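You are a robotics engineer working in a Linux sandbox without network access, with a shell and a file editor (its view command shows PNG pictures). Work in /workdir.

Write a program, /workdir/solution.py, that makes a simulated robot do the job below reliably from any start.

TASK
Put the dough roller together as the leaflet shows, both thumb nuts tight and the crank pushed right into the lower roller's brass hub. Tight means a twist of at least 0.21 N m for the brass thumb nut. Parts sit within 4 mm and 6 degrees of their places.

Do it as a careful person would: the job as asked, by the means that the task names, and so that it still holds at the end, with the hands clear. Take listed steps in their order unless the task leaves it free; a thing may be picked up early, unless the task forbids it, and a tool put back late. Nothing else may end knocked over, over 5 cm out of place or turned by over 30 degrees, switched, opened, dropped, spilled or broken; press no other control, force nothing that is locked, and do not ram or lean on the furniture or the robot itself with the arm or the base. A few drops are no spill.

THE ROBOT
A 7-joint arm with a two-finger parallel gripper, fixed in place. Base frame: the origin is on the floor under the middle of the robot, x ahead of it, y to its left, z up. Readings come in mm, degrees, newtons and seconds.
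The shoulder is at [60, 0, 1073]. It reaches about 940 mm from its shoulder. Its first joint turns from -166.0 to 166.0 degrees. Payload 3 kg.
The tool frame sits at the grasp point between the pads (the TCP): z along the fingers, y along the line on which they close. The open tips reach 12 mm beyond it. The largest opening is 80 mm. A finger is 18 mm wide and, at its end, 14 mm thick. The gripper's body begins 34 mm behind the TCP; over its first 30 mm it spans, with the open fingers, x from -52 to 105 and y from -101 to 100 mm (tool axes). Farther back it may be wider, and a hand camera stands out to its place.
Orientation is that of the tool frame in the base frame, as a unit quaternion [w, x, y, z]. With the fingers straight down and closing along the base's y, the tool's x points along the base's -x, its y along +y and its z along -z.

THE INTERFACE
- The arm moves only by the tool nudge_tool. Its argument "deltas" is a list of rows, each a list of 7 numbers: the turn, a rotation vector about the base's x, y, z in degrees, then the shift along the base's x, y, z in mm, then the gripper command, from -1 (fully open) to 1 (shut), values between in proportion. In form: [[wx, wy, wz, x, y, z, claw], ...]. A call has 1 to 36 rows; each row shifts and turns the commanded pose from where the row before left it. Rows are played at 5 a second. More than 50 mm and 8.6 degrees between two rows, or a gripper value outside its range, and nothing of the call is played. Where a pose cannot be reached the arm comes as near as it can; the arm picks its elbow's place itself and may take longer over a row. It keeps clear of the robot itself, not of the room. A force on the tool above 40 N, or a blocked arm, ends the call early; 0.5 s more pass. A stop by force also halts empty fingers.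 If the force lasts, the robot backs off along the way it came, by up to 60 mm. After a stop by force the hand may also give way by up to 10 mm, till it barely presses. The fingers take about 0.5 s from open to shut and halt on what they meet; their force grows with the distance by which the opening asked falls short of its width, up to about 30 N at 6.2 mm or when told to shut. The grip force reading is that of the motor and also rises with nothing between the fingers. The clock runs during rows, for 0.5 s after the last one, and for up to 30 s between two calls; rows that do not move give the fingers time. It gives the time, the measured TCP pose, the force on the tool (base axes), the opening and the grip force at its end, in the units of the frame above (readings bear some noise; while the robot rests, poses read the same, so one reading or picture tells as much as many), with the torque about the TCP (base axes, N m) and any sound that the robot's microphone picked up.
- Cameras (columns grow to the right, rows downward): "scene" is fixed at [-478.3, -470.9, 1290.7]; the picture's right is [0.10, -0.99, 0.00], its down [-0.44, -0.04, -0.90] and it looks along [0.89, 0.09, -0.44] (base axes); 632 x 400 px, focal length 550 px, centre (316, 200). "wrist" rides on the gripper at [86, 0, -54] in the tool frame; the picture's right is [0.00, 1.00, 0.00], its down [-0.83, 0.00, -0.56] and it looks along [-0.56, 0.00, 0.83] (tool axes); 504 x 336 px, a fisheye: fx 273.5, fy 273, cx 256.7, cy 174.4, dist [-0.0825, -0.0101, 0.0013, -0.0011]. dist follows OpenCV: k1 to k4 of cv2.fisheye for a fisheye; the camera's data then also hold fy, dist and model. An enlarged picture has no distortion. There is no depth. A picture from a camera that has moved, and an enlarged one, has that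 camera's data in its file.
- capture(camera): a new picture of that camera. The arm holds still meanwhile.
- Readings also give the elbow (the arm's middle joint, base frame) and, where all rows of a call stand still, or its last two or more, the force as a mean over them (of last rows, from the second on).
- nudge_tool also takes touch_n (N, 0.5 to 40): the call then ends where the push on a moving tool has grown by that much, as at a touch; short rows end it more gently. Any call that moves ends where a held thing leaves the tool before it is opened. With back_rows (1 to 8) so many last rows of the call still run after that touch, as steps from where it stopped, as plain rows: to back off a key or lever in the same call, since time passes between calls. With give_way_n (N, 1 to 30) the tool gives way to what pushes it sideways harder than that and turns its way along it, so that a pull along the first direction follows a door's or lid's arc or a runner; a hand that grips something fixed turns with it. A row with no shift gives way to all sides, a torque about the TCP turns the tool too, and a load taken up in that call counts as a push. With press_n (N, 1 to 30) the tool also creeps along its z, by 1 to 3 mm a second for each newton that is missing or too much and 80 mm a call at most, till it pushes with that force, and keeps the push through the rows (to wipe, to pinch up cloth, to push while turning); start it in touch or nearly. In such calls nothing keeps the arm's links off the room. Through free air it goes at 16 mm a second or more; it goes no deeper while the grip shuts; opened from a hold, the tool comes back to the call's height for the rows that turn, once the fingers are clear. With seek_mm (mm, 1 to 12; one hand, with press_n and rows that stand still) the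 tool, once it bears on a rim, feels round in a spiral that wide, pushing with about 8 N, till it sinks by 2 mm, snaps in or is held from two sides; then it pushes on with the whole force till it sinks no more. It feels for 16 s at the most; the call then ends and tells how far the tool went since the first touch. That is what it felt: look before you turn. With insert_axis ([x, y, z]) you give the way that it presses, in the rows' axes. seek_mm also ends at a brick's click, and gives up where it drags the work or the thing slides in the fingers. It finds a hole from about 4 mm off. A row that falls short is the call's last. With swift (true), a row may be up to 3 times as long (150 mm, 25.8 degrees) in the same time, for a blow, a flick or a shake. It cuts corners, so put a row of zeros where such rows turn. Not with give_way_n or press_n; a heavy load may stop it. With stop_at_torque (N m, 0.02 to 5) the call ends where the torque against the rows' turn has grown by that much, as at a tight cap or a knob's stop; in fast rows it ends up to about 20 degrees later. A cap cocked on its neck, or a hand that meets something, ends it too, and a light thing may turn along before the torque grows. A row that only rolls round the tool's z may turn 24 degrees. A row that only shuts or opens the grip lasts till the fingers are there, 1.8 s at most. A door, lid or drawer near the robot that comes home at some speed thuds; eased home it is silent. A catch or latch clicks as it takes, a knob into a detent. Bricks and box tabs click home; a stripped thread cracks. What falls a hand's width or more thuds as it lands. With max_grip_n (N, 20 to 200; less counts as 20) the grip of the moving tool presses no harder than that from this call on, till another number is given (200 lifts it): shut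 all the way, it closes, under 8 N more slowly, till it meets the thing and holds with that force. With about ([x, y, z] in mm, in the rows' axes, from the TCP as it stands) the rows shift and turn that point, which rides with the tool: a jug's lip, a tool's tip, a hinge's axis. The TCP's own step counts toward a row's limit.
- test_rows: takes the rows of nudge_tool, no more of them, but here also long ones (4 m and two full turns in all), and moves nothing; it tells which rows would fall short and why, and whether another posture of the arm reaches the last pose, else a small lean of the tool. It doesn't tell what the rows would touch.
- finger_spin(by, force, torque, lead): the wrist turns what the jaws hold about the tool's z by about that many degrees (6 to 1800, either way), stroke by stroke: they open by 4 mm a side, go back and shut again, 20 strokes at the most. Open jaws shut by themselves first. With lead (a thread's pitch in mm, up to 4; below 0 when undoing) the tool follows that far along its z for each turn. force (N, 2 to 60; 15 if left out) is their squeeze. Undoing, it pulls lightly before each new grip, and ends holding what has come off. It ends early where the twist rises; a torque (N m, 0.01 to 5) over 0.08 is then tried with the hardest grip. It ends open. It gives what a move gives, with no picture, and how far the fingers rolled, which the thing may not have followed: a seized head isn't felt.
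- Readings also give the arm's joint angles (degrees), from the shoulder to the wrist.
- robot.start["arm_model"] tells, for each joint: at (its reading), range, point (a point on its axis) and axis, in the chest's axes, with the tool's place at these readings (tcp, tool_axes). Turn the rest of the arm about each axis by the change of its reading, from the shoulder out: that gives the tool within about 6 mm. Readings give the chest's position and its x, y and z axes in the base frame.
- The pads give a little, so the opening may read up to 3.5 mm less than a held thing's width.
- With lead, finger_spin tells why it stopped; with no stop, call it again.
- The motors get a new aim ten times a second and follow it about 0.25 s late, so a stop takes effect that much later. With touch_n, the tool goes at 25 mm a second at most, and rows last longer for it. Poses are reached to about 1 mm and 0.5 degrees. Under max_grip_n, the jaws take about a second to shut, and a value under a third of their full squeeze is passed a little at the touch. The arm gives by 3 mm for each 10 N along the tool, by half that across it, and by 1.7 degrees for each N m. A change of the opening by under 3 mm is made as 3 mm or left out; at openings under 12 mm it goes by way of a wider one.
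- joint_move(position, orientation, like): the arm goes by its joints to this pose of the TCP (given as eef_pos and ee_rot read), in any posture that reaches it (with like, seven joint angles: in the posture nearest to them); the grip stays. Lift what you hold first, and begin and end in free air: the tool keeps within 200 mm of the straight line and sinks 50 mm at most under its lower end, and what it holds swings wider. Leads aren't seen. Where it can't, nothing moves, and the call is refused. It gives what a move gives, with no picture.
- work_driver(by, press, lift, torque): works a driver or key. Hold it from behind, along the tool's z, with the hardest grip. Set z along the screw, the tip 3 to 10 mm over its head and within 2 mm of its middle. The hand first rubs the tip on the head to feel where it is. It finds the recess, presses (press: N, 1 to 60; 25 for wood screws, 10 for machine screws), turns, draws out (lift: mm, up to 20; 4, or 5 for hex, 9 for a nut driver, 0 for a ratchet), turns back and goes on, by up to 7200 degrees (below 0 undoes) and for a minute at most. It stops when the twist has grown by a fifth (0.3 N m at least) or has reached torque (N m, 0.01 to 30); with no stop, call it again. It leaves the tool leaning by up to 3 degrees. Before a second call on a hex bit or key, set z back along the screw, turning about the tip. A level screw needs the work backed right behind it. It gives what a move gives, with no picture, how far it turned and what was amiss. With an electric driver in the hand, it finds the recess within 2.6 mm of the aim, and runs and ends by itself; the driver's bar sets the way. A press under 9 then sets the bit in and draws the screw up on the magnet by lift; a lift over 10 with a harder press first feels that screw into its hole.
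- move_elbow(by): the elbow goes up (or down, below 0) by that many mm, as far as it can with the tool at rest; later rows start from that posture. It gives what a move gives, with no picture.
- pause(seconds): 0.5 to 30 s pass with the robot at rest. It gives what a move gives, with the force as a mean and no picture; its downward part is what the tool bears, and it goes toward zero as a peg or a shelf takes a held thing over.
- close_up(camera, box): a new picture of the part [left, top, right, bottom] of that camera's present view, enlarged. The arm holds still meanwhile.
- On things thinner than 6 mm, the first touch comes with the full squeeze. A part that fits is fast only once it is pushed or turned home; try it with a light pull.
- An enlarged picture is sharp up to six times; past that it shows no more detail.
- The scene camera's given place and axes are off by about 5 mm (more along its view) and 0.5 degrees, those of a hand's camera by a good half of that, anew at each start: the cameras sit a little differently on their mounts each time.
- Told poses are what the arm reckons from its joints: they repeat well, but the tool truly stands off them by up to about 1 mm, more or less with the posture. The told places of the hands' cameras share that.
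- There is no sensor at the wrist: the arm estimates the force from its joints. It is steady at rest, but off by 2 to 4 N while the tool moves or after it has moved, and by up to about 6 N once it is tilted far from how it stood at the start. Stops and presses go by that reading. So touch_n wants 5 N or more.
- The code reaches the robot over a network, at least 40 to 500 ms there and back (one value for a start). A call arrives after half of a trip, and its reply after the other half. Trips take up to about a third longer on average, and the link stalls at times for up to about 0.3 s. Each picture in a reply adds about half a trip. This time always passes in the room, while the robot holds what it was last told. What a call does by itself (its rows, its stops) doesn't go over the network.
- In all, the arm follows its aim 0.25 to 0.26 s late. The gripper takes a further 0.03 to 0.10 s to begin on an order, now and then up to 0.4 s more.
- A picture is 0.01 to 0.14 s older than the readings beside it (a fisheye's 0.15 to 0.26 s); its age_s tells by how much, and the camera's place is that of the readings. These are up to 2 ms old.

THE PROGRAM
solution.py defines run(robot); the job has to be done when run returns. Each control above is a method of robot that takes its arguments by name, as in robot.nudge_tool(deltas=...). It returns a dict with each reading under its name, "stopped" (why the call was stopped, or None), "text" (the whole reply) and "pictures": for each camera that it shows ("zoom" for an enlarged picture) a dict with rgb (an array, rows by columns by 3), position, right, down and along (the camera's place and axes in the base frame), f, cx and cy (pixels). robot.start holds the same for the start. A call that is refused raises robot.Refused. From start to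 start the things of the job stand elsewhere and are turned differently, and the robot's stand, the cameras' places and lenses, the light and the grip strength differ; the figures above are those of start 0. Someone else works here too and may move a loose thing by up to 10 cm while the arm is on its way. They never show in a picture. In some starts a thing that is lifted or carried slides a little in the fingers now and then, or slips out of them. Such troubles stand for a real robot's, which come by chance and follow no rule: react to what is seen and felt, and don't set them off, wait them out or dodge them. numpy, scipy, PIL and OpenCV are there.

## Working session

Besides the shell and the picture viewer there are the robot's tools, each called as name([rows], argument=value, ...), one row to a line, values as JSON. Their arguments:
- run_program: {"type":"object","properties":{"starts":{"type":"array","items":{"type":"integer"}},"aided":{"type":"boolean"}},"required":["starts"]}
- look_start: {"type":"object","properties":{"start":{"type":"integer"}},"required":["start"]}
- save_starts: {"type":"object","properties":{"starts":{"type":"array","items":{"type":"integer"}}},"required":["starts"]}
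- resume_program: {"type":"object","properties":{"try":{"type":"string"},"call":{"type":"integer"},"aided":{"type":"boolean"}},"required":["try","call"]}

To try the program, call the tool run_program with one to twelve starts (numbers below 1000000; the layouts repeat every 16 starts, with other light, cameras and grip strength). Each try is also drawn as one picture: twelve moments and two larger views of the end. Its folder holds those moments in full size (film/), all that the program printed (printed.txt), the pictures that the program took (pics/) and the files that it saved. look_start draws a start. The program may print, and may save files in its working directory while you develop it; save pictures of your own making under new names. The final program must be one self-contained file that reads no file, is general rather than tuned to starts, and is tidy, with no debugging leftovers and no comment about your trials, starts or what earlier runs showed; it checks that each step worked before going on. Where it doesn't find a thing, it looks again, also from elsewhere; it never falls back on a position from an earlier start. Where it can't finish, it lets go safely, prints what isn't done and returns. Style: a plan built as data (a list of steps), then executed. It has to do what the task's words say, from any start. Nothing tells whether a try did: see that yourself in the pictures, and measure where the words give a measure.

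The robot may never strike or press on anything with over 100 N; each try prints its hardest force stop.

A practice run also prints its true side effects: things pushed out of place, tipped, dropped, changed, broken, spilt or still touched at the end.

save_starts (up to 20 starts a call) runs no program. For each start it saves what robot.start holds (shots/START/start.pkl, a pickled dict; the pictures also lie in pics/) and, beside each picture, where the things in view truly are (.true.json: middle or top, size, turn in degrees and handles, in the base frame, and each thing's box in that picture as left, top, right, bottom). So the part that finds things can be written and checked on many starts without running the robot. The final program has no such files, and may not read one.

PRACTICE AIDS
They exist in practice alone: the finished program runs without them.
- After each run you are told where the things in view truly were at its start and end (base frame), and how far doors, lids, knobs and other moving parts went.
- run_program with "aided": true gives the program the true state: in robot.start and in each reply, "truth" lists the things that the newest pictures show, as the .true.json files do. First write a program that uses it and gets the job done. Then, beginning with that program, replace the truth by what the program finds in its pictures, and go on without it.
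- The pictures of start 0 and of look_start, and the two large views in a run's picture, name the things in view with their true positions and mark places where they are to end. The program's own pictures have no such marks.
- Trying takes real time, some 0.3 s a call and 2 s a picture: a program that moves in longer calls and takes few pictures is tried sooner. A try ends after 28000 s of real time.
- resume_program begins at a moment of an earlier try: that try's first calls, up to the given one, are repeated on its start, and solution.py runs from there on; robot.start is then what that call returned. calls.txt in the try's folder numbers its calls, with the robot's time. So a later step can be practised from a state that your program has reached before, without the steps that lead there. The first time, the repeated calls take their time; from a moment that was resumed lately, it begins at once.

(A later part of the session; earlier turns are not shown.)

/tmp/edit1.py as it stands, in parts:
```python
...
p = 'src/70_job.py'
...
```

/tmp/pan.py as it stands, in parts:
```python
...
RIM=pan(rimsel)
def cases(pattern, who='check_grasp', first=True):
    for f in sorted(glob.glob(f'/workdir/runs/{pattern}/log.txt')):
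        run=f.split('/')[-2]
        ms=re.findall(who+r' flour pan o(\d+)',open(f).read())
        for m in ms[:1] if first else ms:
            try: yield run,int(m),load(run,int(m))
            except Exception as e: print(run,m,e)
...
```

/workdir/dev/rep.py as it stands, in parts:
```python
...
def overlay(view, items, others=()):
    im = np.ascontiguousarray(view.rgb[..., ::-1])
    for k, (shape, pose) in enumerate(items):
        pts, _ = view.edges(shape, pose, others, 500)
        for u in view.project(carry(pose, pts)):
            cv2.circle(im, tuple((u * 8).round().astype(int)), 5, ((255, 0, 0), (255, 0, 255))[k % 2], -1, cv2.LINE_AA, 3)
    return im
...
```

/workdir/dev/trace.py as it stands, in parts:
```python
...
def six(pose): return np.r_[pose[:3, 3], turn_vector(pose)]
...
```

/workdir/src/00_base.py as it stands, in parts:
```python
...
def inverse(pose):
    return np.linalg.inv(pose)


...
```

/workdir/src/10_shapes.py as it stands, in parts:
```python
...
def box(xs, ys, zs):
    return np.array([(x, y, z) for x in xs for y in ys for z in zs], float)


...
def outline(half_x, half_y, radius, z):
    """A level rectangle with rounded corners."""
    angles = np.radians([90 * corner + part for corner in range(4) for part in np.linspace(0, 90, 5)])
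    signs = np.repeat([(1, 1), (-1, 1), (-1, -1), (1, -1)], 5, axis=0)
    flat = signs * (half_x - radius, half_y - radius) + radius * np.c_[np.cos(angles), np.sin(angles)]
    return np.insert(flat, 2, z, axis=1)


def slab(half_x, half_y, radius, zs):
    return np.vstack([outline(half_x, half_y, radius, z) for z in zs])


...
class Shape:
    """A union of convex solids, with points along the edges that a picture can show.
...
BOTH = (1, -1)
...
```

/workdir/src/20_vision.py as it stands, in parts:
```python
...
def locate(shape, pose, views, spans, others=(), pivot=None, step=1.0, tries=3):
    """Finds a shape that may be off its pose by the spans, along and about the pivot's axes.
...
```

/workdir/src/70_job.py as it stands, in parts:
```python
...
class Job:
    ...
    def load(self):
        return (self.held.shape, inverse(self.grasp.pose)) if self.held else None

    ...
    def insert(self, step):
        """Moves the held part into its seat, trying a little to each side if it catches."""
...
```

```bash
cd /workdir && sed -n 381,700p src/70_job.py; cat src/80_run.py; cat /tmp/pan5.py; cat /tmp/pan3.py; cat /tmp/pan4.py
```

```text
                raise Trouble(f"the {part.kind.name} can't be fitted the way it is held")
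            _, seat, short = placing
            hover = frame.pose @ shift(*(step.hover * np.array(step.way))) @ seat @ self.grasp.pose
            if looked is not None and max(apart(hover, self.arm.pose)) < 8:
                return looked, seat, short
            self.travel(hover)
            fitted = [(thing.shape, thing.pose) for thing in world.built]
            at_post = 50 < abs(seat[0, 3]) < 95
            top = carry(frame.pose, box((-15, 15), (-40, 40), (125, STUD_TOP)) + seat[0, 3] * X)
            view = self.check_grasp([top] * int(at_post), fitted + [(FRAME, frame.pose)])
            found = fit(FRAME, frame.pose, [view], (1, 1, 0.3, 0.05, 0.05, 0.3), (2, 1.2, 0.8, 0.5),
                        fitted + [(part.shape, view.tool @ inverse(self.grasp.pose))], frame.pose @ seat)
            if found.count > 80 and found.support < POOR:
                raise Trouble("the frame is not where it was")
            looked = found.pose if at_post and found.count > 80 and found.support > GOOD else frame.pose
        raise Trouble(f"the {part.kind.name} keeps sliding in the fingers")

    def insert(self, step):
        """Moves the held part into its seat, trying a little to each side if it catches."""
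        arm = self.arm
        for offset in DITHER:
            frame, seat, short = self.line_up(step)
            way = frame[:3, :3] @ step.way
            sides = [frame[:3, k] for k in range(3) if not step.way[k]]
            tool = shift(*(offset @ np.array(sides))) @ frame @ seat @ self.grasp.pose
            arm.settle(shift(*(step.hover * way)) @ tool, axes=sides)
            before, left = arm.aim, way @ (arm.pose - tool)[:3, 3] - short
            for force in (TOUCH, TOUCH + 4):
                self.move(shift(*(-(left + (0 if short else step.beyond)) * way)) @ arm.aim, touch_n=force, mm=4)
                left = way @ (arm.pose - tool)[:3, 3] - short
                if left < 0.8 and not step.firm:
                    break
            if left < 2.5:
                return seat
            self.move(before, mm=10)
        raise Trouble(f"the {step.part} does not go into its seat")

    def check_seat(self, step, part, seat):
        """Looks for a part about its seat, from more sides if need be; tells whether it sits there.

        If it shows there but is off its seat, it stays known as a stray; if it doesn't show, it is forgotten.
        """
        world, views, turning = self.world, [], step.spans[3] > 90
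        pivot = part.pose if turning else part.pose @ shift(*part.shape.middle)
        corners = part.shape.solids[0] if turning else part.shape.corners
        points = thinned(part.shape.wire, 12 if turning else 60)
        points = np.vstack([carry(part.pose @ turn(roll * X), points) for roll in (ROUND if turning else (0,))])
        yaw = heading(-world.frame.pose[:3, 0]) if turning else attitude(self.arm.pose)[0]
        least = GOOD if part.kind.small else FAIR
        for side, enough in zip((70, -70, 0) if turning else (0, 70, -70), (CLEAR, CLEAR, least)):
            swing = 180 if not side else 40 if turning else 100
            views.append(self.view_of(points, yaw + side, 0, 120 + 1.3 * part.shape.radius, part, swing))
            found = locate(part.shape, part.pose, views, step.spans, world.near(part.middle, part), pivot)
            off = inverse(world.frame.pose @ seat) @ found.pose
            roll = turn(turning * heading(off[1:3, 1]) * X)
            if found.support > enough and np.linalg.norm(carry(off - roll, corners), axis=1).max() < 3.8:
                part.seat, part.pose, part.doubt, part.stray = seat @ roll, world.frame.pose @ seat @ roll, 0.3, False
                return True
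        part.pose, part.doubt, part.stray = found.pose, 0.5, True
        if found.support < least:
            world.things.remove(part)
        return False

    def press_down(self, step, part, seat):
        """Presses on the high side of a part that has caught in its slot; tells whether it then sits in its seat."""
        world, frame = self.world, self.world.frame.pose
        high = -np.sign((inverse(frame) @ part.pose)[1, 2])
        places = box((0,), (5 * high, 0), (part.shape.corners[:, 2].max() + TIP,))
        for push in sorted(grasps(0, places, ACROSS), key=lambda one: one.cost):
            if placing := world.placing(step, push, twins=[SAME]):
                over = shift(z=step.hover) @ frame @ step.seat @ push.pose
                self.set_jaws(0)
                self.travel(over)
                self.arm.settle(over)
                self.move(shift(z=placing[2] - step.hover - 1) @ self.arm.aim, touch_n=2 * TOUCH, mm=4)
                self.move(over, mm=15)
                world.things = [thing for thing in world.things if thing is not part] + [part]
                part.pose = frame @ seat
                return self.check_seat(step, part, seat)
        return False

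    def put_in(self, step):
        self.fetch(step)
        part = self.held
        seat = self.insert(step)
        self.let_go(7, 25)
        part.pose, part.doubt = self.world.frame.pose @ seat, 0.3
        if not (self.check_seat(step, part, seat) or part.shape in (BLOCK, PAD) and self.press_down(step, part, seat)):
            raise Trouble(f"the {step.part} does not sit in its place")

    # ------------------------------------------------------------ the thumb nuts

    def measure_nut(self, nut, sides):
        """Looks at a nut on its stud from these sides; gives the tool pose that grips it and its height."""
        world, views = self.world, []
        for side in sides:
            yaw = self.bearing(nut.middle) + side
            self.travel(shift(*nut.pose[:3, 3] + 58 * Z) @ downward(yaw))
            views.append(self.arm.look(carry(nut.pose, NUT.corners), 8))
        found = locate(NUT, nut.pose, views, (5, 5, 6, 0.5, 0.5, 0))
        if found.support < GOOD:
            raise Trouble("a thumb nut does not show on its stud")
        nut.pose = found.pose
        nut.seat = inverse(world.frame.pose) @ found.pose
        return shift(*carry(nut.pose, 15.5 * Z)) @ downward(yaw), nut.seat[2, 3] - NUT_SEAT

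    @contextmanager
    def at_nut(self, tool):
        """Lowers the open jaws round a nut, and takes them off it afterwards."""
        arm = self.arm
        arm.settle(shift(z=14) @ tool)
        self.move(shift(z=-14) @ arm.aim, touch_n=TOUCH, mm=5)
        try:
            yield
        finally:
            arm.open_to(NUT_OPENING)
            self.move(shift(z=25) @ arm.aim, mm=15)

    def run_down(self, step):
        """Runs both nuts down to just over the plate: one nut tightened alone would tip it."""
        self.set_jaws(NUT_OPENING)
        for nut in self.world.all("thumb nut"):
            for _ in range(10):
                tool, height = self.measure_nut(nut, (70, 0))
                if height < 1.8:
                    break
                with self.at_nut(tool):
                    degrees = min(360 * (height - 1.2) / THREAD, 900)
                    self.arm.note(self.robot.finger_spin(by=float(degrees), force=15, torque=0.4, lead=THREAD))
            else:
                raise Trouble("a thumb nut does not run down its stud")

    def wring(self, nut):
        """One stroke with the hardest grip; gives the twist that the nut withstands, or 0 if it follows.

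        The wrist's torque reading is too coarse for this. But the nut has flats, and the jaws ride over
        its corners, which shows in their gap, only against a twist that grows with their grip.
        """
        arm, gaps = self.arm, []
        tool, height = self.measure_nut(nut, (10, 90))
        with self.at_nut(tool):
            arm.open_to(0)
            while len(gaps) < 24 and not self.move(stepped(arm.aim, -5 * Z, 0)):
                gaps.append(arm.gap)
                wide = np.array(gaps) > (min(gaps) + max(gaps)) / 2
                if np.ptp(gaps) > 0.65 and (wide[1:] > wide[:-1]).sum() > 1 and height < 2.5:
                    return CORNER_LEVER * arm.reply["grip_force"]
        return 0.0

    def tighten(self, step):
        """Turns the nuts by turns till both withstand the twist that is asked for."""
        self.set_jaws(NUT_OPENING)
        for _ in range(12):
            twists = [self.wring(nut) for nut in self.world.all("thumb nut")]
            if min(twists) > TIGHT:
                return
        raise Trouble("the thumb nuts do not get tight")

    # ------------------------------------------------------------ the crank

    def draw_frame(self, step):
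        """Clears the table behind the frame and draws it back by its upright, if that can be done."""
        arm, world, frame = self.arm, self.world, self.world.frame
        goal = frame.pose @ shift(-DRAW)

        def in_way(margin):
            return [thing for thing in world.things
                    if thing is not frame and world.room([(FRAME, goal)], [thing], -FAR) < margin]

        for _ in range(8):
            choice = world.way_aside(thing for thing in in_way(15) if thing.kind.grasps)
            if choice and self.take(*choice):
                self.put_down()
        tips, stroke = frame.pose @ shift(-60, 0, 34), shift(*((-DRAW - 8) * frame.pose[:3, 0]))
        tools = [tips @ turn(slant * Y) @ downward(yaw) @ shift(z=-TIP) for slant in (18, 26, 34) for yaw in ALONG]
        tools = [tool for tool in tools if world.room([(HAND, shift(*(-8 * frame.pose[:3, 0])) @ tool)]) > 3
                 and min(world.spare(tool), world.spare(shift(z=140) @ tool)) > 4]
        if tools and not in_way(0):
            self.set_jaws(24)
            self.travel(tools[0])
            self.drawn, before = True, arm.pose
            self.move(stroke @ arm.aim, touch_n=28, mm=4)
            frame.pose = frame.pose @ shift(min(0, 8 - apart(before, arm.pose)[0]))
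            self.move(shift(*(12 * frame.pose[:3, 0])) @ arm.aim, mm=6)
            self.measure_frame(step)

    def make_room(self, step):
        """Draws the frame back if the crank's end is short of room; failing that, the other end gets the crank."""
        world = self.world
        if not self.drawn and world.crank_choices() < min(2, world.crank_choices(DRAW)):
            self.draw_frame(step)
        if not world.crank_choices():
            print("There is no room for the crank on the side that the leaflet shows; it goes to the other one.")
            world.frame.pose = world.frame.pose @ HALF_TURNS[1]

    def find_socket(self):
        """The pose of the mouth of the hub's square socket, in the frame's axes."""
        world = self.world
        frame, (roller,) = world.frame.pose, world.all("drive roller")
        mouth = frame @ shift(HUB_END, 0, LOWER_AXLE)
        points = carry(mouth, box((-20, 0), (-12, 12), (-12, 12)))
        self.set_jaws(OPEN)
        views = [self.view_of(points, heading(-frame[:3, 0]) + side, -20, 165, roller, 40) for side in (-20, 20)]
        for _ in range(2):
            found = fit(SOCKET, mouth, views, (2, 1, 1, 0, 0.3, 0.3), others=world.near(mouth[:3, 3], roller))
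            # A circle through the square's corners is dark four times; where it is dark tells the roll.
            shades = sum(view.shades(carry(found.pose, ring(0, (0, 0), 6.1, 0, 96))) for view in views)
            mouth = found.pose @ turn(-np.angle(np.fft.fft(shades)[4], deg=True) / 4 * X)
        if found.support < GOOD:
            raise Trouble("the hub's socket does not show clearly")
        return inverse(frame) @ mouth

    def turn_socket(self, step):
        """Rolls the drive roller with the finger tips if the crank could not be put in as the socket stands."""
        arm, world = self.arm, self.world
        if world.crank_choices() == len(SOCKET_ROLLS):
            return
        for _ in range(5):
            roll = turn_vector(self.find_socket())[0]
            angle = next((angle for angle in (0, -22.5, 22.5, -45) if world.crank_fits(roll + angle)), 0)
            if not angle:
                return
            top = world.frame.pose @ shift(z=LOWER_AXLE + BARREL + TIP + 8)
            tool = max((top @ downward(yaw, 10) for yaw in ALONG), key=world.spare)
            stroke = -BARREL * np.radians(angle) * world.frame.pose[:3, 1]
            self.set_jaws(0)
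            self.travel(shift(*(40 * Z - stroke / 2)) @ tool)
            self.move(shift(z=-35) @ arm.aim, mm=15)
            self.move(shift(z=-18) @ arm.aim, touch_n=TOUCH, mm=3)
            self.move(shift(*stroke) @ arm.aim, press_n=TOUCH, mm=2)
            self.move(shift(z=45) @ arm.aim, mm=15)
        raise Trouble("the drive roller does not stay turned")

    def press_crank(self, step, crank):
        """Pushes a crank that hangs in the hub, but not right in, with the shut finger tips."""
        world, frame = self.world, self.world.frame.pose
        out = (inverse(frame) @ crank.pose)[0, 3] - step.seat[0, 3]
        before = frame @ shift(out + step.seat[0, 3] + 59, 0, LOWER_AXLE - 2)
        stroke = shift(*((-out - 24) * frame[:3, 0]))
        tools = [before @ turn(slant * Y) @ downward(yaw) @ shift(z=-TIP) for slant in (18, 32, 46) for yaw in ROUND]
        tools = [tool for tool in tools if world.spare(tool) > 4 and world.room([(HAND, stroke @ tool)]) > 2]
        if not tools:
            raise Trouble("the hand has no room to push the crank")
        self.set_jaws(0)
        self.travel(tools[0])
        self.move(stroke @ self.arm.aim, touch_n=14, mm=3)
        self.move(tools[0], mm=10)
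        if not self.check_seat(step, crank, step.seat):
            raise Trouble("the crank does not go right in")

    def put_crank(self, step):
        for crank in self.world.loose(step.part):
            if crank.stray and apart(crank.pose, self.world.frame.pose @ step.seat)[0] < SOCKET_DEPTH:
                return self.press_crank(step, crank)
        self.put_in(replace(step, seat=self.find_socket() @ shift(-SOCKET_DEPTH)))

    # ------------------------------------------------------------ the run of a step

    def recover(self, step, offset):
        """Frees the hand and looks anew; tells whether the step's part has turned up in its seat."""
        world = self.world
        if self.held:
            self.put_down()
        if step is PLAN[0] or any(thing.stray for thing in world.things) and not offset:
            return False
        self.look_again(offset)
        self.find_parts()
        kind, clear = KINDS.get(step.part), [thing for thing in world.all(step.part) if thing.doubt < VAGUE]
        if not kind or len(clear) == kind.count and not self.wary:
            return False
        part = Thing(kind, world.frame.pose @ step.seat)
        world.things.append(part)
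        seated = self.check_seat(step, part, step.seat)
        for place in () if part in world.things else self.fallen(kind):
            part = Thing(kind, shift(*(place - kind.shape.middle)), stray=True)
            world.things.append(part)
            if self.inspect(part):
                break
        if part in world.things:
            world.things = [thing for thing in world.things if thing.kind is not kind or thing.doubt < VAGUE]
        return seated

    def carry_out(self, step):
        """Does a step, trying again after trouble; tells whether it is done."""
        for attempt in range(8):
            self.wary = attempt > 1
            try:
                if not (attempt and self.recover(step, (-12, 0, 12)[attempt % 3])):
                    getattr(self, step.action)(step)
                return True
            except (Trouble, self.robot.Refused) as trouble:
                print(f"{step.text}: {trouble}")
        return False

    def withdraw(self):
        """Sets down what is still held and takes the hand away."""
        arm = self.arm
        try:
            if self.held:
                self.put_down()
        except (Trouble, self.robot.Refused) as trouble:
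            print(trouble)
        if self.held:
            arm.go(shift(z=self.world.table + TIP - arm.pose[2, 3]) @ arm.aim, touch_n=TOUCH, mm=5)
            self.let_go(12, 25)
        arm.go(*self.world.leg(arm.aim, self.world.table + 320, 80))


def run(robot):
    job = Job(robot)
    for number, step in enumerate(PLAN):
        if not job.carry_out(step):
            job.withdraw()
            print("Not done:", "; ".join(later.text for later in PLAN[number:]))
            return
    job.withdraw()
    print("The dough roller is put together.")
import sys; sys.path.insert(0,'/tmp')
from pan import *
walls=[box((72.8*s,74*s),(-50,50),(0,19.6)) for s in BOTH]+[box((-69,69),(53.8*s,55*s),(0,19.6)) for s in BOTH]
LOOP=Shape([slab(74,55,6,(0,1))]+walls,2.0,[(outline(73.4,54.4,5.4,19.7),Z)],shows=lambda p:p[:,2]>99)
pat=sys.argv[1]; R=[]
for run,n,c in cases(pat,'sight'):
    lay=int(run.split('start')[1])%16
    T=[t for f in glob.glob(f'/workdir/shots/{lay}/pics/*.true.json') for t in (lambda j: j if isinstance(j,list) else j.get('things',j))(json.load(open(f))) if 'pan' in t['name']]
    true=np.array(T[0]['centre'][:2]); out=[]
    for sh in (RIM,LOOP):
        f=locate(sh,c['pose'],c['views'],c['spans'],c['others'],c['pivot'])
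        out+=[f.support, *(np.r_[f.pose[:2,3]-true,0]@c['views'][0].tool[:3,:2])]
    if out[0]>0.5: R.append(out)
np.set_printoptions(precision=2); print(np.mean(R,0),np.std(R,0),np.min(R,0))
for f in sorted(glob.glob(f'/tmp/pantrue_{pat}.pkl')):
    run=f[13:-4]; n,true=pickle.load(open(f,'rb'))
    if '047' not in run: break
    c=load(run,n); pv=c['pivot']; out=[]
    pose=pv@shift(true-1.2)@inverse(pv)@c['pose']@np.eye(4)
    for sh,off in ((RIM,1.2),(LOOP,0.6)):
        pose=pv@shift(true+off)@inverse(pv)@c['pose']
        far=locate(sh,pose,c['views'],c['spans'],c['others'],pv,tries=10); near=fit(sh,pose,c['views'],np.array(c['spans'])/4,others=c['others'],pivot=pv)
        g=far if far.support>near.support+0.06 else near
        out+=['| %.2f'%g.support,(six(inverse(pv)@g.pose@inverse(c['pose'])@pv)-(true,0,0,0,0,0))[[0,2,4]]]
    print(run,*out)
import sys; sys.path.insert(0,'/tmp')
from pan import *
for pat in sys.argv[1:]:
    for run,n,c in cases(pat,'sight'):
        lay=int(run.split('start')[1])%16
        T=[t for f in glob.glob(f'/workdir/shots/{lay}/pics/*.true.json') for t in (lambda j: j if isinstance(j,list) else j.get('things',j))(json.load(open(f))) if 'pan' in t['name']]
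        true=np.array(T[0]['centre'][:2]) if T else np.zeros(2); out=[]
        for sh in (PAN,RIM):
            f=locate(sh,c['pose'],c['views'],c['spans'],c['others'],c['pivot'])
            tool=c['views'][0].tool
            out+=['| %.2f'%f.support, (np.r_[f.pose[:2,3]-true,0]@tool[:3,:2])]
        print(run[:3],run[9:],n,*out,flush=True)
    for run,n,c in cases(pat,'check_seat',False):
        out=[]
        if '047' not in run: continue
        for sh in (PAN,RIM):
            f=locate(sh,c['pose'],c['views'],c['spans'],c['others'],c['pivot']); pv=c['pivot']
            out+=['| %.2f'%f.support, six(inverse(pv)@f.pose@inverse(c['pose'])@pv)]
        print('seat',run[9:],n,len(c['views']),*out,flush=True)
import sys; sys.path.insert(0,'/tmp')
from pan import *
for pat in sys.argv[1:]:
    for f in sorted(glob.glob(f'/workdir/runs/{pat}/log.txt')):
        run=f.split('/')[-2]; T=open(f).read(); lay=int(run.split('start')[1])%16
        a=int(re.search(r'STEP #(\d+) choose the crank',T)[1])
        st=pickle.load(open(f'/workdir/runs/{run}/state{a}.pkl','rb')); w=state(run,a)
        calls=[int(l.split()[0]) for l in open(f'/workdir/runs/{run}/calls.txt') if 'capture' in l or 'close_up' in l]
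        views=[mkview(d,st['mend']) for d,c in zip(pics(run)[2:],calls) if c<=a and 'wrist' in d['file']]
        job=Job(Fake(lay)); job.world=w; job.arm=w.arm
        true=[t for f in glob.glob(f'/workdir/shots/{lay}/pics/*.true.json') for t in (lambda j: j if isinstance(j,list) else j.get('things',j))(json.load(open(f))) if 'pan' in t['name']][0]['centre'][:2]
        job.survey=Survey(views,w.table,w.arm.shoulder); w.things=[t for t in w.things if t.kind.name in ('frame','leaflet','bridge plate','cradle','drive roller')]
        for t in w.things: job.survey.blank(t)
        out=[]; ref=job.refine; sup=[]
        job.refine=lambda th,h=0.6: (sup.append(ref(th,h)),sup[-1])[1]
        kind=KINDS['flour pan']; g=job.survey.guesses(kind,SAME); job.survey.guesses=lambda *a:g; job.survey.blank=lambda t:None
        for sh in (PAN,RIM):
            kind.shape=sh; sup.clear(); th=job.detect(kind); out+=['| %.2f'%max(sup), th.middle[:2]-true, round(heading(th.pose[:3,0]),1)]
        kind.shape=PAN
        print(run[:3],run[9:],*out,flush=True)
```

```bash
cd /workdir && cat /tmp/pan.py; cat > /tmp/pan6.py <<'EOF'
import sys; sys.path.insert(0,'/tmp')
from pan import *
walls=[box((72.8*s,74*s),(-50,50),(0,19.6)) for s in BOTH]+[box((-69,69),(53.8*s,55*s),(0,19.6)) for s in BOTH]
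LOOP=Shape([slab(74,55,6,(0,1))]+walls,2.0,[(outline(73.4,54.4,5.4,19.7),Z)],shows=lambda p:p[:,2]>99)
np.set_printoptions(precision=2,suppress=True)
for pat in sys.argv[1:]:
    for run,n,c in cases(pat,'check_seat',False):
        out=[]
        if '047' not in run: continue
        for sh in (RIM,LOOP):
            f=locate(sh,c['pose'],c['views'],c['spans'],c['others'],c['pivot']); pv=c['pivot']
            out+=['| %.2f'%f.support, six(inverse(pv)@f.pose@inverse(c['pose'])@pv)]
        print('seat',run[9:],n,len(c['views']),*out,flush=True)
EOF
timeout 500 python /tmp/pan6.py '047*'
```

```text
import sys,re,time; sys.path.insert(0,'/workdir/dev')
from rep import *
def pan(shows, top=19.4, r=0.6, hx=73.4, hy=54.4):
    walls = []
    for s in BOTH:
        walls += [np.vstack([rod(1, (hx * s, top), r, (-50, 50), 12), box(((hx-r) * s, (hx+r) * s), (-50, 50), (0,))]),
                  np.vstack([rod(0, (hy * s, top), r, (-69, 69), 12), box((-69, 69), ((hy-r) * s, (hy+r) * s), (0,))])]
    return Shape([slab(74, 55, 6, (0, 1))] + walls, 2.0, shows=shows)
rimsel=lambda p: (p[:, 2] > 18.8) & ((abs(p[:, 0]) < 68.9) | (abs(p[:, 1]) < 49.9))
RIM=pan(rimsel)
def cases(pattern, who='check_grasp', first=True):
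    for f in sorted(glob.glob(f'/workdir/runs/{pattern}/log.txt')):
        run=f.split('/')[-2]
        ms=re.findall(who+r' flour pan o(\d+)',open(f).read())
        for m in ms[:1] if first else ms:
            try: yield run,int(m),load(run,int(m))
            except Exception as e: print(run,m,e)
if __name__=='__main__':
  for pat in sys.argv[1:]:
    for run,n,c in cases(pat):
        out=[]
        for sh in (PAN,RIM):
            f=locate(sh,c['pose'],c['views'],c['spans'],c['others'],c['pivot']); pv=c['pivot']
            d=six(inverse(pv)@f.pose@inverse(c['pose'])@pv); out+=['| %.2f'%f.support, '%5.1f %5.1f %5.1f'%(d[0],d[2],d[4])]
        g=inverse(c['pose'])@c['pivot']
        print(run[:3],run[9:],n,*out,g[:3,3].round(),flush=True)
seat 146 5 1 | 0.95 [-2.41 -0.44 -1.15 -0.01 -0.3  -0.25] | 0.94 [-1.92 -0.52 -0.31  0.34  0.05 -0.37]
seat 149 6 1 | 0.95 [-0.97 -0.3  -1.22  0.09 -0.02  0.06] | 0.85 [ 2.13  0.57 -2.06  0.78  0.45  0.57]
seat 150 7 1 | 0.90 [ 2.99 -0.73 -8.45  0.26 -0.15 -0.05] | 0.83 [ 3.46 -0.37 -7.52 -0.58  0.38  0.05]
seat 150 8 2 | 0.53 [  1.87  -0.97 -10.05   3.66  -0.13   0.04] | 0.53 [ 2.26  0.08 -9.44  1.07  0.14 -0.01]
seat 150 9 3 | 0.30 [ 1.4  -0.03 -8.45  3.75 -1.85  1.21] | 0.35 [ 2.29  0.72 -9.58 -0.65  0.28 -0.08]
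seat 150 13 1 | 0.91 [ 2.36  2.02  3.41 -1.4  -0.24  0.13] | 0.92 [ 0.67  1.58  1.57  0.02 -0.25  0.07]
seat 151 4 1 | 0.96 [-0.51 -1.73  0.48  0.28  0.06 -0.08] | 0.96 [-1.1  -1.07  0.25  0.37  0.04 -0.06]
seat 152 4 1 | 0.94 [-0.77  0.39  1.25  0.78  0.28  0.01] | 0.91 [-1.27  0.29  2.32  0.34  0.09 -0.08]
seat 153 4 1 | 0.90 [-0.68 -1.28  2.28 -0.34  1.5  -0.25] | 0.88 [-1.13 -1.07  3.02 -0.56  1.04 -0.41]
seat 154 4 1 | 0.89 [ 0.65  0.75  0.66 -3.02  0.03 -0.08] | 0.94 [ 1.2   2.17  2.13  0.08 -0.29 -0.05]
seat 154 5 2 | 0.93 [ 0.55  1.82 -0.02 -0.32  0.31 -0.17] | 0.89 [ 0.97  1.83  0.87  0.05  0.76 -0.39]
seat 155 6 1 | 0.98 [-0.35 -1.44  0.43  0.18  0.15 -0.16] | 0.93 [-0.87 -1.46  1.35 -0.28 -0.26 -0.3 ]
seat 156 16 1 | 0.69 [ 0.72  2.28 -8.12 -3.02  0.29 -0.14] | 0.78 [ 0.54  2.18 -6.82 -2.   -0.2   0.01]
seat 156 17 2 | 0.51 [-1.55  2.12 -8.45 -3.3  -0.02 -0.  ] | 0.51 [ 0.68  2.21 -6.64 -1.9   0.04 -0.01]
seat 156 18 3 | 0.48 [-1.36  1.95 -7.55 -3.87 -0.69 -0.02] | 0.49 [ 0.47  1.31 -7.89 -4.17 -0.5  -0.05]
seat 156 22 1 | 0.72 [ 0.52  2.21 -7.85 -2.81 -0.66  0.19] | 0.75 [ 0.68  2.08 -6.65 -1.85  0.26 -0.16]
seat 156 23 2 | 0.53 [-1.26  1.83 -8.34 -3.97 -1.04 -0.06] | 0.52 [-1.71  1.98 -6.84 -2.05 -0.02 -0.07]
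seat 156 24 3 | 0.49 [-1.02  1.73 -7.74 -4.81 -1.16 -0.02] | 0.47 [ 0.5   1.1  -7.89 -4.71 -0.46 -0.1 ]
seat 156 35 1 | 0.69 [ 0.3   2.01 -8.21 -2.96  0.08 -0.06] | 0.77 [ 0.32  1.97 -6.78 -1.81 -0.14  0.01]
seat 156 36 2 | 0.58 [-1.5   1.8  -8.68 -3.4   0.01 -0.03] | 0.55 [-2.1   1.14 -8.89 -3.58 -0.36  0.09]
seat 156 37 3 | 0.49 [-1.    1.73 -7.58 -4.53 -0.3  -0.02] | 0.48 [ 0.2   1.14 -7.95 -4.21 -0.9   0.05]
seat 156 41 1 | 0.93 [-0.75 -0.68  0.69  0.09 -0.08 -0.27] | 0.90 [-1.26 -0.8   1.76 -0.33 -0.28 -0.34]
seat 157 5 1 | 0.91 [-2.35  1.09  3.33  1.98  2.68 -0.15] | 0.91 [-0.92  2.09  2.42  2.42  2.83 -0.12]
seat 157 6 2 | 0.93 [-2.58 -0.13  4.08  0.05  2.9  -0.02] | 0.94 [-2.84  0.18  5.62  0.69  3.24  0.19]
seat 157 7 3 | 0.78 [-2.41  0.03  3.84  0.17  2.88  0.  ] | 0.80 [-2.33  0.43  4.04  0.09  2.45 -0.19]
seat 157 10 1 | 0.94 [ 2.27  0.91  0.46 -0.4  -0.59 -0.02] | 0.91 [ 2.76  0.97  1.54  0.13 -0.39 -0.13]
seat 157 11 2 | 0.90 [ 2.29  0.8  -0.15 -0.44 -0.11 -0.14] | 0.89 [ 2.72  0.89  0.91  0.05  0.19 -0.32]
```

```bash
cd /workdir && cat runs/047_start150/printed.txt | head -20; grep -n "flour pan" runs/047_start150/log.txt | head -40; cat dev/rep.py
```

```text
flour pan onto the base: the flour pan is not where it was
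flour pan onto the base: the flour pan can't be fitted the way it is held
second pressure pad: the pressure pad slipped out of the fingers
The dough roller is put together.
13:  93   detect flour pan (array([825.9, 334.7, 751.1]), 'up', array([-0.,  0.,  1.]), 2.5)
28: 204 STEP #37 flour pan onto the base t 112.2 J [ 62  21  -2 117   1  42 100]
29: 205   take flour pan [825.9 334.7 751.1] cost 0.5 open 18.5 lean 4
30: 211     sight flour pan o2 sup 0.06 n 314 d [-9.1  9.8  0.   0.   0.  -7.6] at [816.8 344.5 751.1] -55 up [-0.  0.  1.]
31: 211   TROUBLE #40 take the flour pan is not where it was gaps [99, 18.2, 18.2, 99]
43: 261   detect flour pan (array([756.4, 303.3, 750.2]), 'up', array([ 0., -0.,  1.]), 2.5)
55: 286   take flour pan [756.4 303.3 750.2] cost 1.5 open 18.5 lean 0
56: 298     sight flour pan o4 sup 0.99 n 359 d [-0.2  0.2  0.  -0.  -0.  -0.1] at [756.3 303.5 750.2] 130 up [ 0. -0.  1.]
58: 310     check_grasp flour pan o5 sup 0.85 n 306 d [ 1.9 -0.1  2.6  0.1 -4.9 -0.1]
60: 310   TROUBLE #87 insert the flour pan can't be fitted the way it is held gaps [2.8, 2.8, 2.8, 99]
75: 371   detect flour pan (array([688.8, 376.8, 751.1]), 'up', array([-0., -0.,  1.]), 2.5)
88: 415     check_seat flour pan o7 sup 0.91 n 238 d [ 3.  -0.8 -8.3  0.1 -0.3 -0.1]
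89: 422     check_seat flour pan o8 sup 0.50 n 476 d [  1.9   1.  -10.5  -1.3   0.1  -0. ]
91: 432     check_seat flour pan o9 sup 0.36 n 714 d [  1.9   1.  -10.6  -1.8   0.5  -0.2]
92: 432   fallen? #136 flour pan
94: 451   inspect #148 flour pan [606.1 411.  840. ]
95: 555     inspect flour pan o10 sup 0.33 n 1207 d [-27.5  -5.2  -5.1 -47.5 -44.1  10.7] at [578.6 405.7 834.9] 31 up [ 1. -1.  0.]
97: 556   take flour pan [688.8 376.8 751.1] cost 0.0 open 18.5 lean 0
98: 569     sight flour pan o11 sup 0.95 n 321 d [-0.2 -1.2  0.1 -0.  -0.  -0.3] at [688.5 375.7 751.2] 120 up [-0. -0.  1.]
100: 581     check_grasp flour pan o12 sup 0.86 n 296 d [-0.2  0.1  0.4 -0.1 -0.5  0.1]
104: 595     check_seat flour pan o13 sup 0.86 n 283 d [ 0.1  1.5  0.4 -0.5 -0.5  0.1]
"""replay helpers: load(run, n) -> dict with view, pose, spans, others, pivot"""
import glob, json, pickle, os, sys, numpy as np
from PIL import Image
exec(''.join(open(f).read() for f in sorted(glob.glob('/workdir/src/*.py'))))
np.set_printoptions(precision=1, suppress=True, linewidth=220)
def pics(run):
    out = []
    for f in sorted(glob.glob('/workdir/runs/%s/pics/*.json' % run), key=lambda s: int(os.path.basename(s).split('_')[0])):
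        if 'true' in f: continue
        d = json.load(open(f)); d['file'] = f[:-5] + '.png'; out.append(d)
    return out
def mkview(d, mend, gap=80):
    d = dict(d); d['rgb'] = np.array(Image.open(d['file']).convert('RGB'))
    v = View(d, mend); v.covers = [(fingers_shape(round(gap)), v.tool)]; v.file = d['file']; return v
_c = {}
def load(run, n):
    name, pose, spans, others, pivot, found, mend, tolds, gap = pickle.load(open('/workdir/runs/%s/o%03d.pkl' % (run, n), 'rb'))
    if run not in _c: _c[run] = pics(run)
    views = []
    for t in tolds:
        ds = [d for d in _c[run] if np.linalg.norm(np.array(d['position']) - t[:3, 3]) < 0.01 and np.linalg.norm(np.array(d['along']) - t[:3, 2]) < 0.002]
        views.append(mkview(ds[0], mend, gap))
    shape = KINDS[name].shape if name in KINDS else SOCKET
    return dict(name=name, shape=shape, pose=pose, spans=spans, others=[(KINDS[k].shape, p) for k, p in others], pivot=pivot, found=found, views=views)
def overlay(view, items, others=()):
    im = np.ascontiguousarray(view.rgb[..., ::-1])
    for k, (shape, pose) in enumerate(items):
        pts, _ = view.edges(shape, pose, others, 500)
        for u in view.project(carry(pose, pts)):
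            cv2.circle(im, tuple((u * 8).round().astype(int)), 5, ((255, 0, 0), (255, 0, 255))[k % 2], -1, cv2.LINE_AA, 3)
    return im
def six(pose): return np.r_[pose[:3, 3], turn_vector(pose)]
class Fake:
    def __init__(s,n): s.start=pickle.load(open(f'/workdir/shots/{n}/start.pkl','rb'))
def state(run, call):
    st=pickle.load(open(f'/workdir/runs/{run}/state{call}.pkl','rb'))
    return World(Arm(Fake(int(run.split('start')[1]) % 16)),st['table'],[Thing(KINDS[n],p,d,se) for n,p,d,se in st['things']],st['ground'])
```

```bash
cd /workdir && cat > /tmp/pan7.py <<'EOF'
import sys; sys.path.insert(0,'/tmp')
from pan import *
walls=[box((72.8*s,74*s),(-50,50),(0,19.6)) for s in BOTH]+[box((-69,69),(53.8*s,55*s),(0,19.6)) for s in BOTH]
LOOP=Shape([slab(74,55,6,(0,1))]+walls,2.0,[(outline(73.4,54.4,5.4,19.7),Z)],shows=lambda p:p[:,2]>99)
ims=[]
for run,n in (('047_start150',7),('047_start156',16),('047_start150',13),('047_start157',5)):
    c=load(run,n)
    f=locate(LOOP,c['pose'],c['views'],c['spans'],c['others'],c['pivot'])
    im=overlay(c['views'][0],[(LOOP,f.pose)],c['others']); ims.append(cv2.resize(im,(640,480)))
cv2.imwrite('/tmp/o.png',np.vstack([np.hstack(ims[:2]),np.hstack(ims[2:])]))
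EOF
python /tmp/pan7.py; grep -n "flour pan" runs/047_start156/log.txt | cut -c1-170 | head -60
```

```text
17: 101   detect flour pan (array([699.7, 386.3, 751.5]), 'up', array([ 0., -0.,  1.]), 2.5)
33: 226 STEP #45 flour pan onto the base t 126.3 J [ 52  16   8 125  -3  39  24]
34: 226   take flour pan [699.7 386.3 751.5] cost 0.0 open 18.5 lean 0
35: 230     sight flour pan o2 sup 0.85 n 320 d [-0.9 -2.  -0.4 -0.   0.  -0.4] at [698.8 384.3 751.1] 13 up [ 0. -0.  1.]
37: 242     check_grasp flour pan o3 sup 0.71 n 292 d [-2.5 -0.1  2.2  0.1  0.2 -0.1]
41: 255     check_grasp flour pan o4 sup 0.61 n 295 d [-3.2 -0.1  1.7  0.1 -8.5  0.2]
43: 258     check_grasp flour pan o5 sup 0.63 n 295 d [-0.2 -0.  -0.8  0.   0.8  0.2]
47: 271     check_grasp flour pan o6 sup 0.64 n 295 d [-4.2 -0.  -0.3  0.   1.2 -0. ]
51: 283     check_grasp flour pan o7 sup 0.44 n 296 d [ 4.3 -0.  -0.7  0.  -0.5 -0. ]
52: 283   TROUBLE #88 insert the flour pan does not sit in the fingers as it did gaps [2.6, 2.6, 2.6, 99]
64: 339   detect flour pan (array([694.5, 401.5, 752. ]), 'up', array([0., 0., 1.]), 2.5)
77: 365   take flour pan [694.5 401.5 752. ] cost 0.0 open 18.5 lean 0
78: 376     sight flour pan o9 sup 0.87 n 322 d [ 0.1 -1.4 -0.4 -0.   0.  -0.1] at [694.6 400.1 751.7] -60 up [ 0. -0.  1.]
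80: 388     check_grasp flour pan o10 sup 0.74 n 292 d [-2.4 -0.1  1.7  0.   0.3 -0.1]
84: 402     check_grasp flour pan o11 sup 0.57 n 282 d [-4.5 -0.1  0.7 -0.   8.1  0. ]
86: 406     check_grasp flour pan o12 sup 0.59 n 267 d [-1.2 -0.   5.9 -0.   2.4  0. ]
90: 420     check_grasp flour pan o13 sup 0.45 n 327 d [ 5.1 -0.1  3.4  0.1 -1.6 -0.1]
94: 431     check_grasp flour pan o14 sup 0.27 n 324 d [ 8.1 -0.1 -2.3  0.  -8.3 -0.1]
95: 431   TROUBLE #170 insert the flour pan does not sit in the fingers as it did gaps [2.6, 2.6, 2.6, 99]
106: 505   detect flour pan (array([699.1, 394.6, 749.7]), 'up', array([-0., -0.,  1.]), 2.5)
118: 576     check_seat flour pan o16 sup 0.69 n 238 d [ 0.7  2.3 -8.1 -3.   0.3 -0.1]
119: 584     check_seat flour pan o17 sup 0.51 n 476 d [-1.6  2.1 -8.4 -3.3 -0.1  0. ]
120: 591     check_seat flour pan o18 sup 0.48 n 714 d [-1.4  2.  -7.5 -3.9 -0.7 -0. ]
121: 598   inspect #214 flour pan [447.2 566.9 764.4]
122: 661     inspect flour pan o19 sup 0.66 n 293 d [ 14.2   9.7 -16.2  18.5  -8.9 -51. ] at [461.3 576.5 748.2] -52 up [-0.  0.  1.]
124: 661   take flour pan [699.1 394.6 749.7] cost 0.0 open 18.5 lean 0
125: 673     sight flour pan o20 sup 0.88 n 321 d [-0.1 -0.3  0.3 -0.  -0.1  0.3] at [699.  394.3 750. ] 119 up [-0. -0.  1.]
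128: 681   TROUBLE #233 insert the flour pan slipped out of the fingers gaps [2.6, 2.6, 2.6, 0.0]
139: 734   detect flour pan (array([641.5, 450. , 750.4]), 'up', array([0., 0., 1.]), 2.5)
150: 771     check_seat flour pan o22 sup 0.68 n 238 d [ 0.7  2.1 -8.1 -3.   0.1 -0.1]
151: 778     check_seat flour pan o23 sup 0.51 n 476 d [-1.4  1.9 -8.7 -3.5  0.  -0.1]
152: 784     check_seat flour pan o24 sup 0.47 n 764 d [-0.9  1.7 -7.5 -4.9 -0.3 -0.1]
153: 788   inspect #275 flour pan [447.5 566.4 765. ]
154: 832     inspect flour pan o25 sup 0.73 n 519 d [ 20.   15.9 -31.7  32.2 -15.5 -50.1] at [467.4 582.3 733.4] -52 up [-0.  1.  1.]
156: 832   take flour pan [641.5 450.  750.4] cost 0.0 open 18.5 lean 0
157: 845     sight flour pan o26 sup 0.88 n 322 d [-0.9 -1.  -0.5 -0.   0.   0.4] at [640.5 449.  749.9] -58 up [ 0. -0.  1.]
159: 857     check_grasp flour pan o27 sup 0.72 n 294 d [-1.2 -0.1  1.4  0.  -0.4 -0.2]
163: 872     check_grasp flour pan o28 sup 0.59 n 296 d [-3.6 -0.1  0.9  0.  -6.7  0.1]
167: 886     check_grasp flour pan o29 sup 0.56 n 296 d [-2.  -0.   0.8  0.  -2.3  0.1]
171: 900     check_grasp flour pan o30 sup 0.52 n 294 d [-7.8 -0.  -1.4  0.1  2.6 -0. ]
173: 904     check_grasp flour pan o31 sup 0.63 n 290 d [-2.5 -0.   3.8  0.1 -2.2  0. ]
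177: 918     check_grasp flour pan o32 sup 0.49 n 290 d [ 2.2 -0.1  5.7  0.1 -3.6  0.1]
181: 933     check_grasp flour pan o33 sup 0.31 n 242 d [ 5.9 -0.1  4.3  0.  -3.7 -0. ]
182: 933   TROUBLE #347 insert the flour pan does not sit in the fingers as it did gaps [2.6, 2.6, 2.6, 99]
194: 992   detect flour pan (array([697.9, 395.8, 750.7]), 'up', array([-0., -0.,  1.]), 2.5)
207:1031     check_seat flour pan o35 sup 0.68 n 238 d [ 0.3  2.  -8.3 -3.  -0.1 -0. ]
208:1037     check_seat flour pan o36 sup 0.59 n 476 d [-1.5  1.8 -8.7 -3.4  0.1 -0.1]
209:1044     check_seat flour pan o37 sup 0.49 n 714 d [-1.   1.7 -7.6 -4.5 -0.3 -0. ]
210:1047   inspect #396 flour pan [447.6 566.3 765.4]
211:1090     inspect flour pan o38 sup 0.73 n 496 d [ 17.5  18.7 -31.5  31.5 -15.1 -50.2] at [465.1 584.9 733.9] -52 up [-0.  1.  1.]
213:1090   take flour pan [697.9 395.8 750.7] cost 0.0 open 18.5 lean 0
214:1102     sight flour pan o39 sup 0.88 n 322 d [-0.2 -0.7 -0.4 -0.   0.   0. ] at [697.7 395.1 750.3] 120 up [-0. -0.  1.]
216:1112     check_grasp flour pan o40 sup 0.72 n 295 d [ 1.  -0.1  0.3  0.  -0.4 -0.2]
219:1122     check_seat flour pan o41 sup 0.92 n 224 d [-0.9  0.3 -0.9  0.8  0.2 -0.1]
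```

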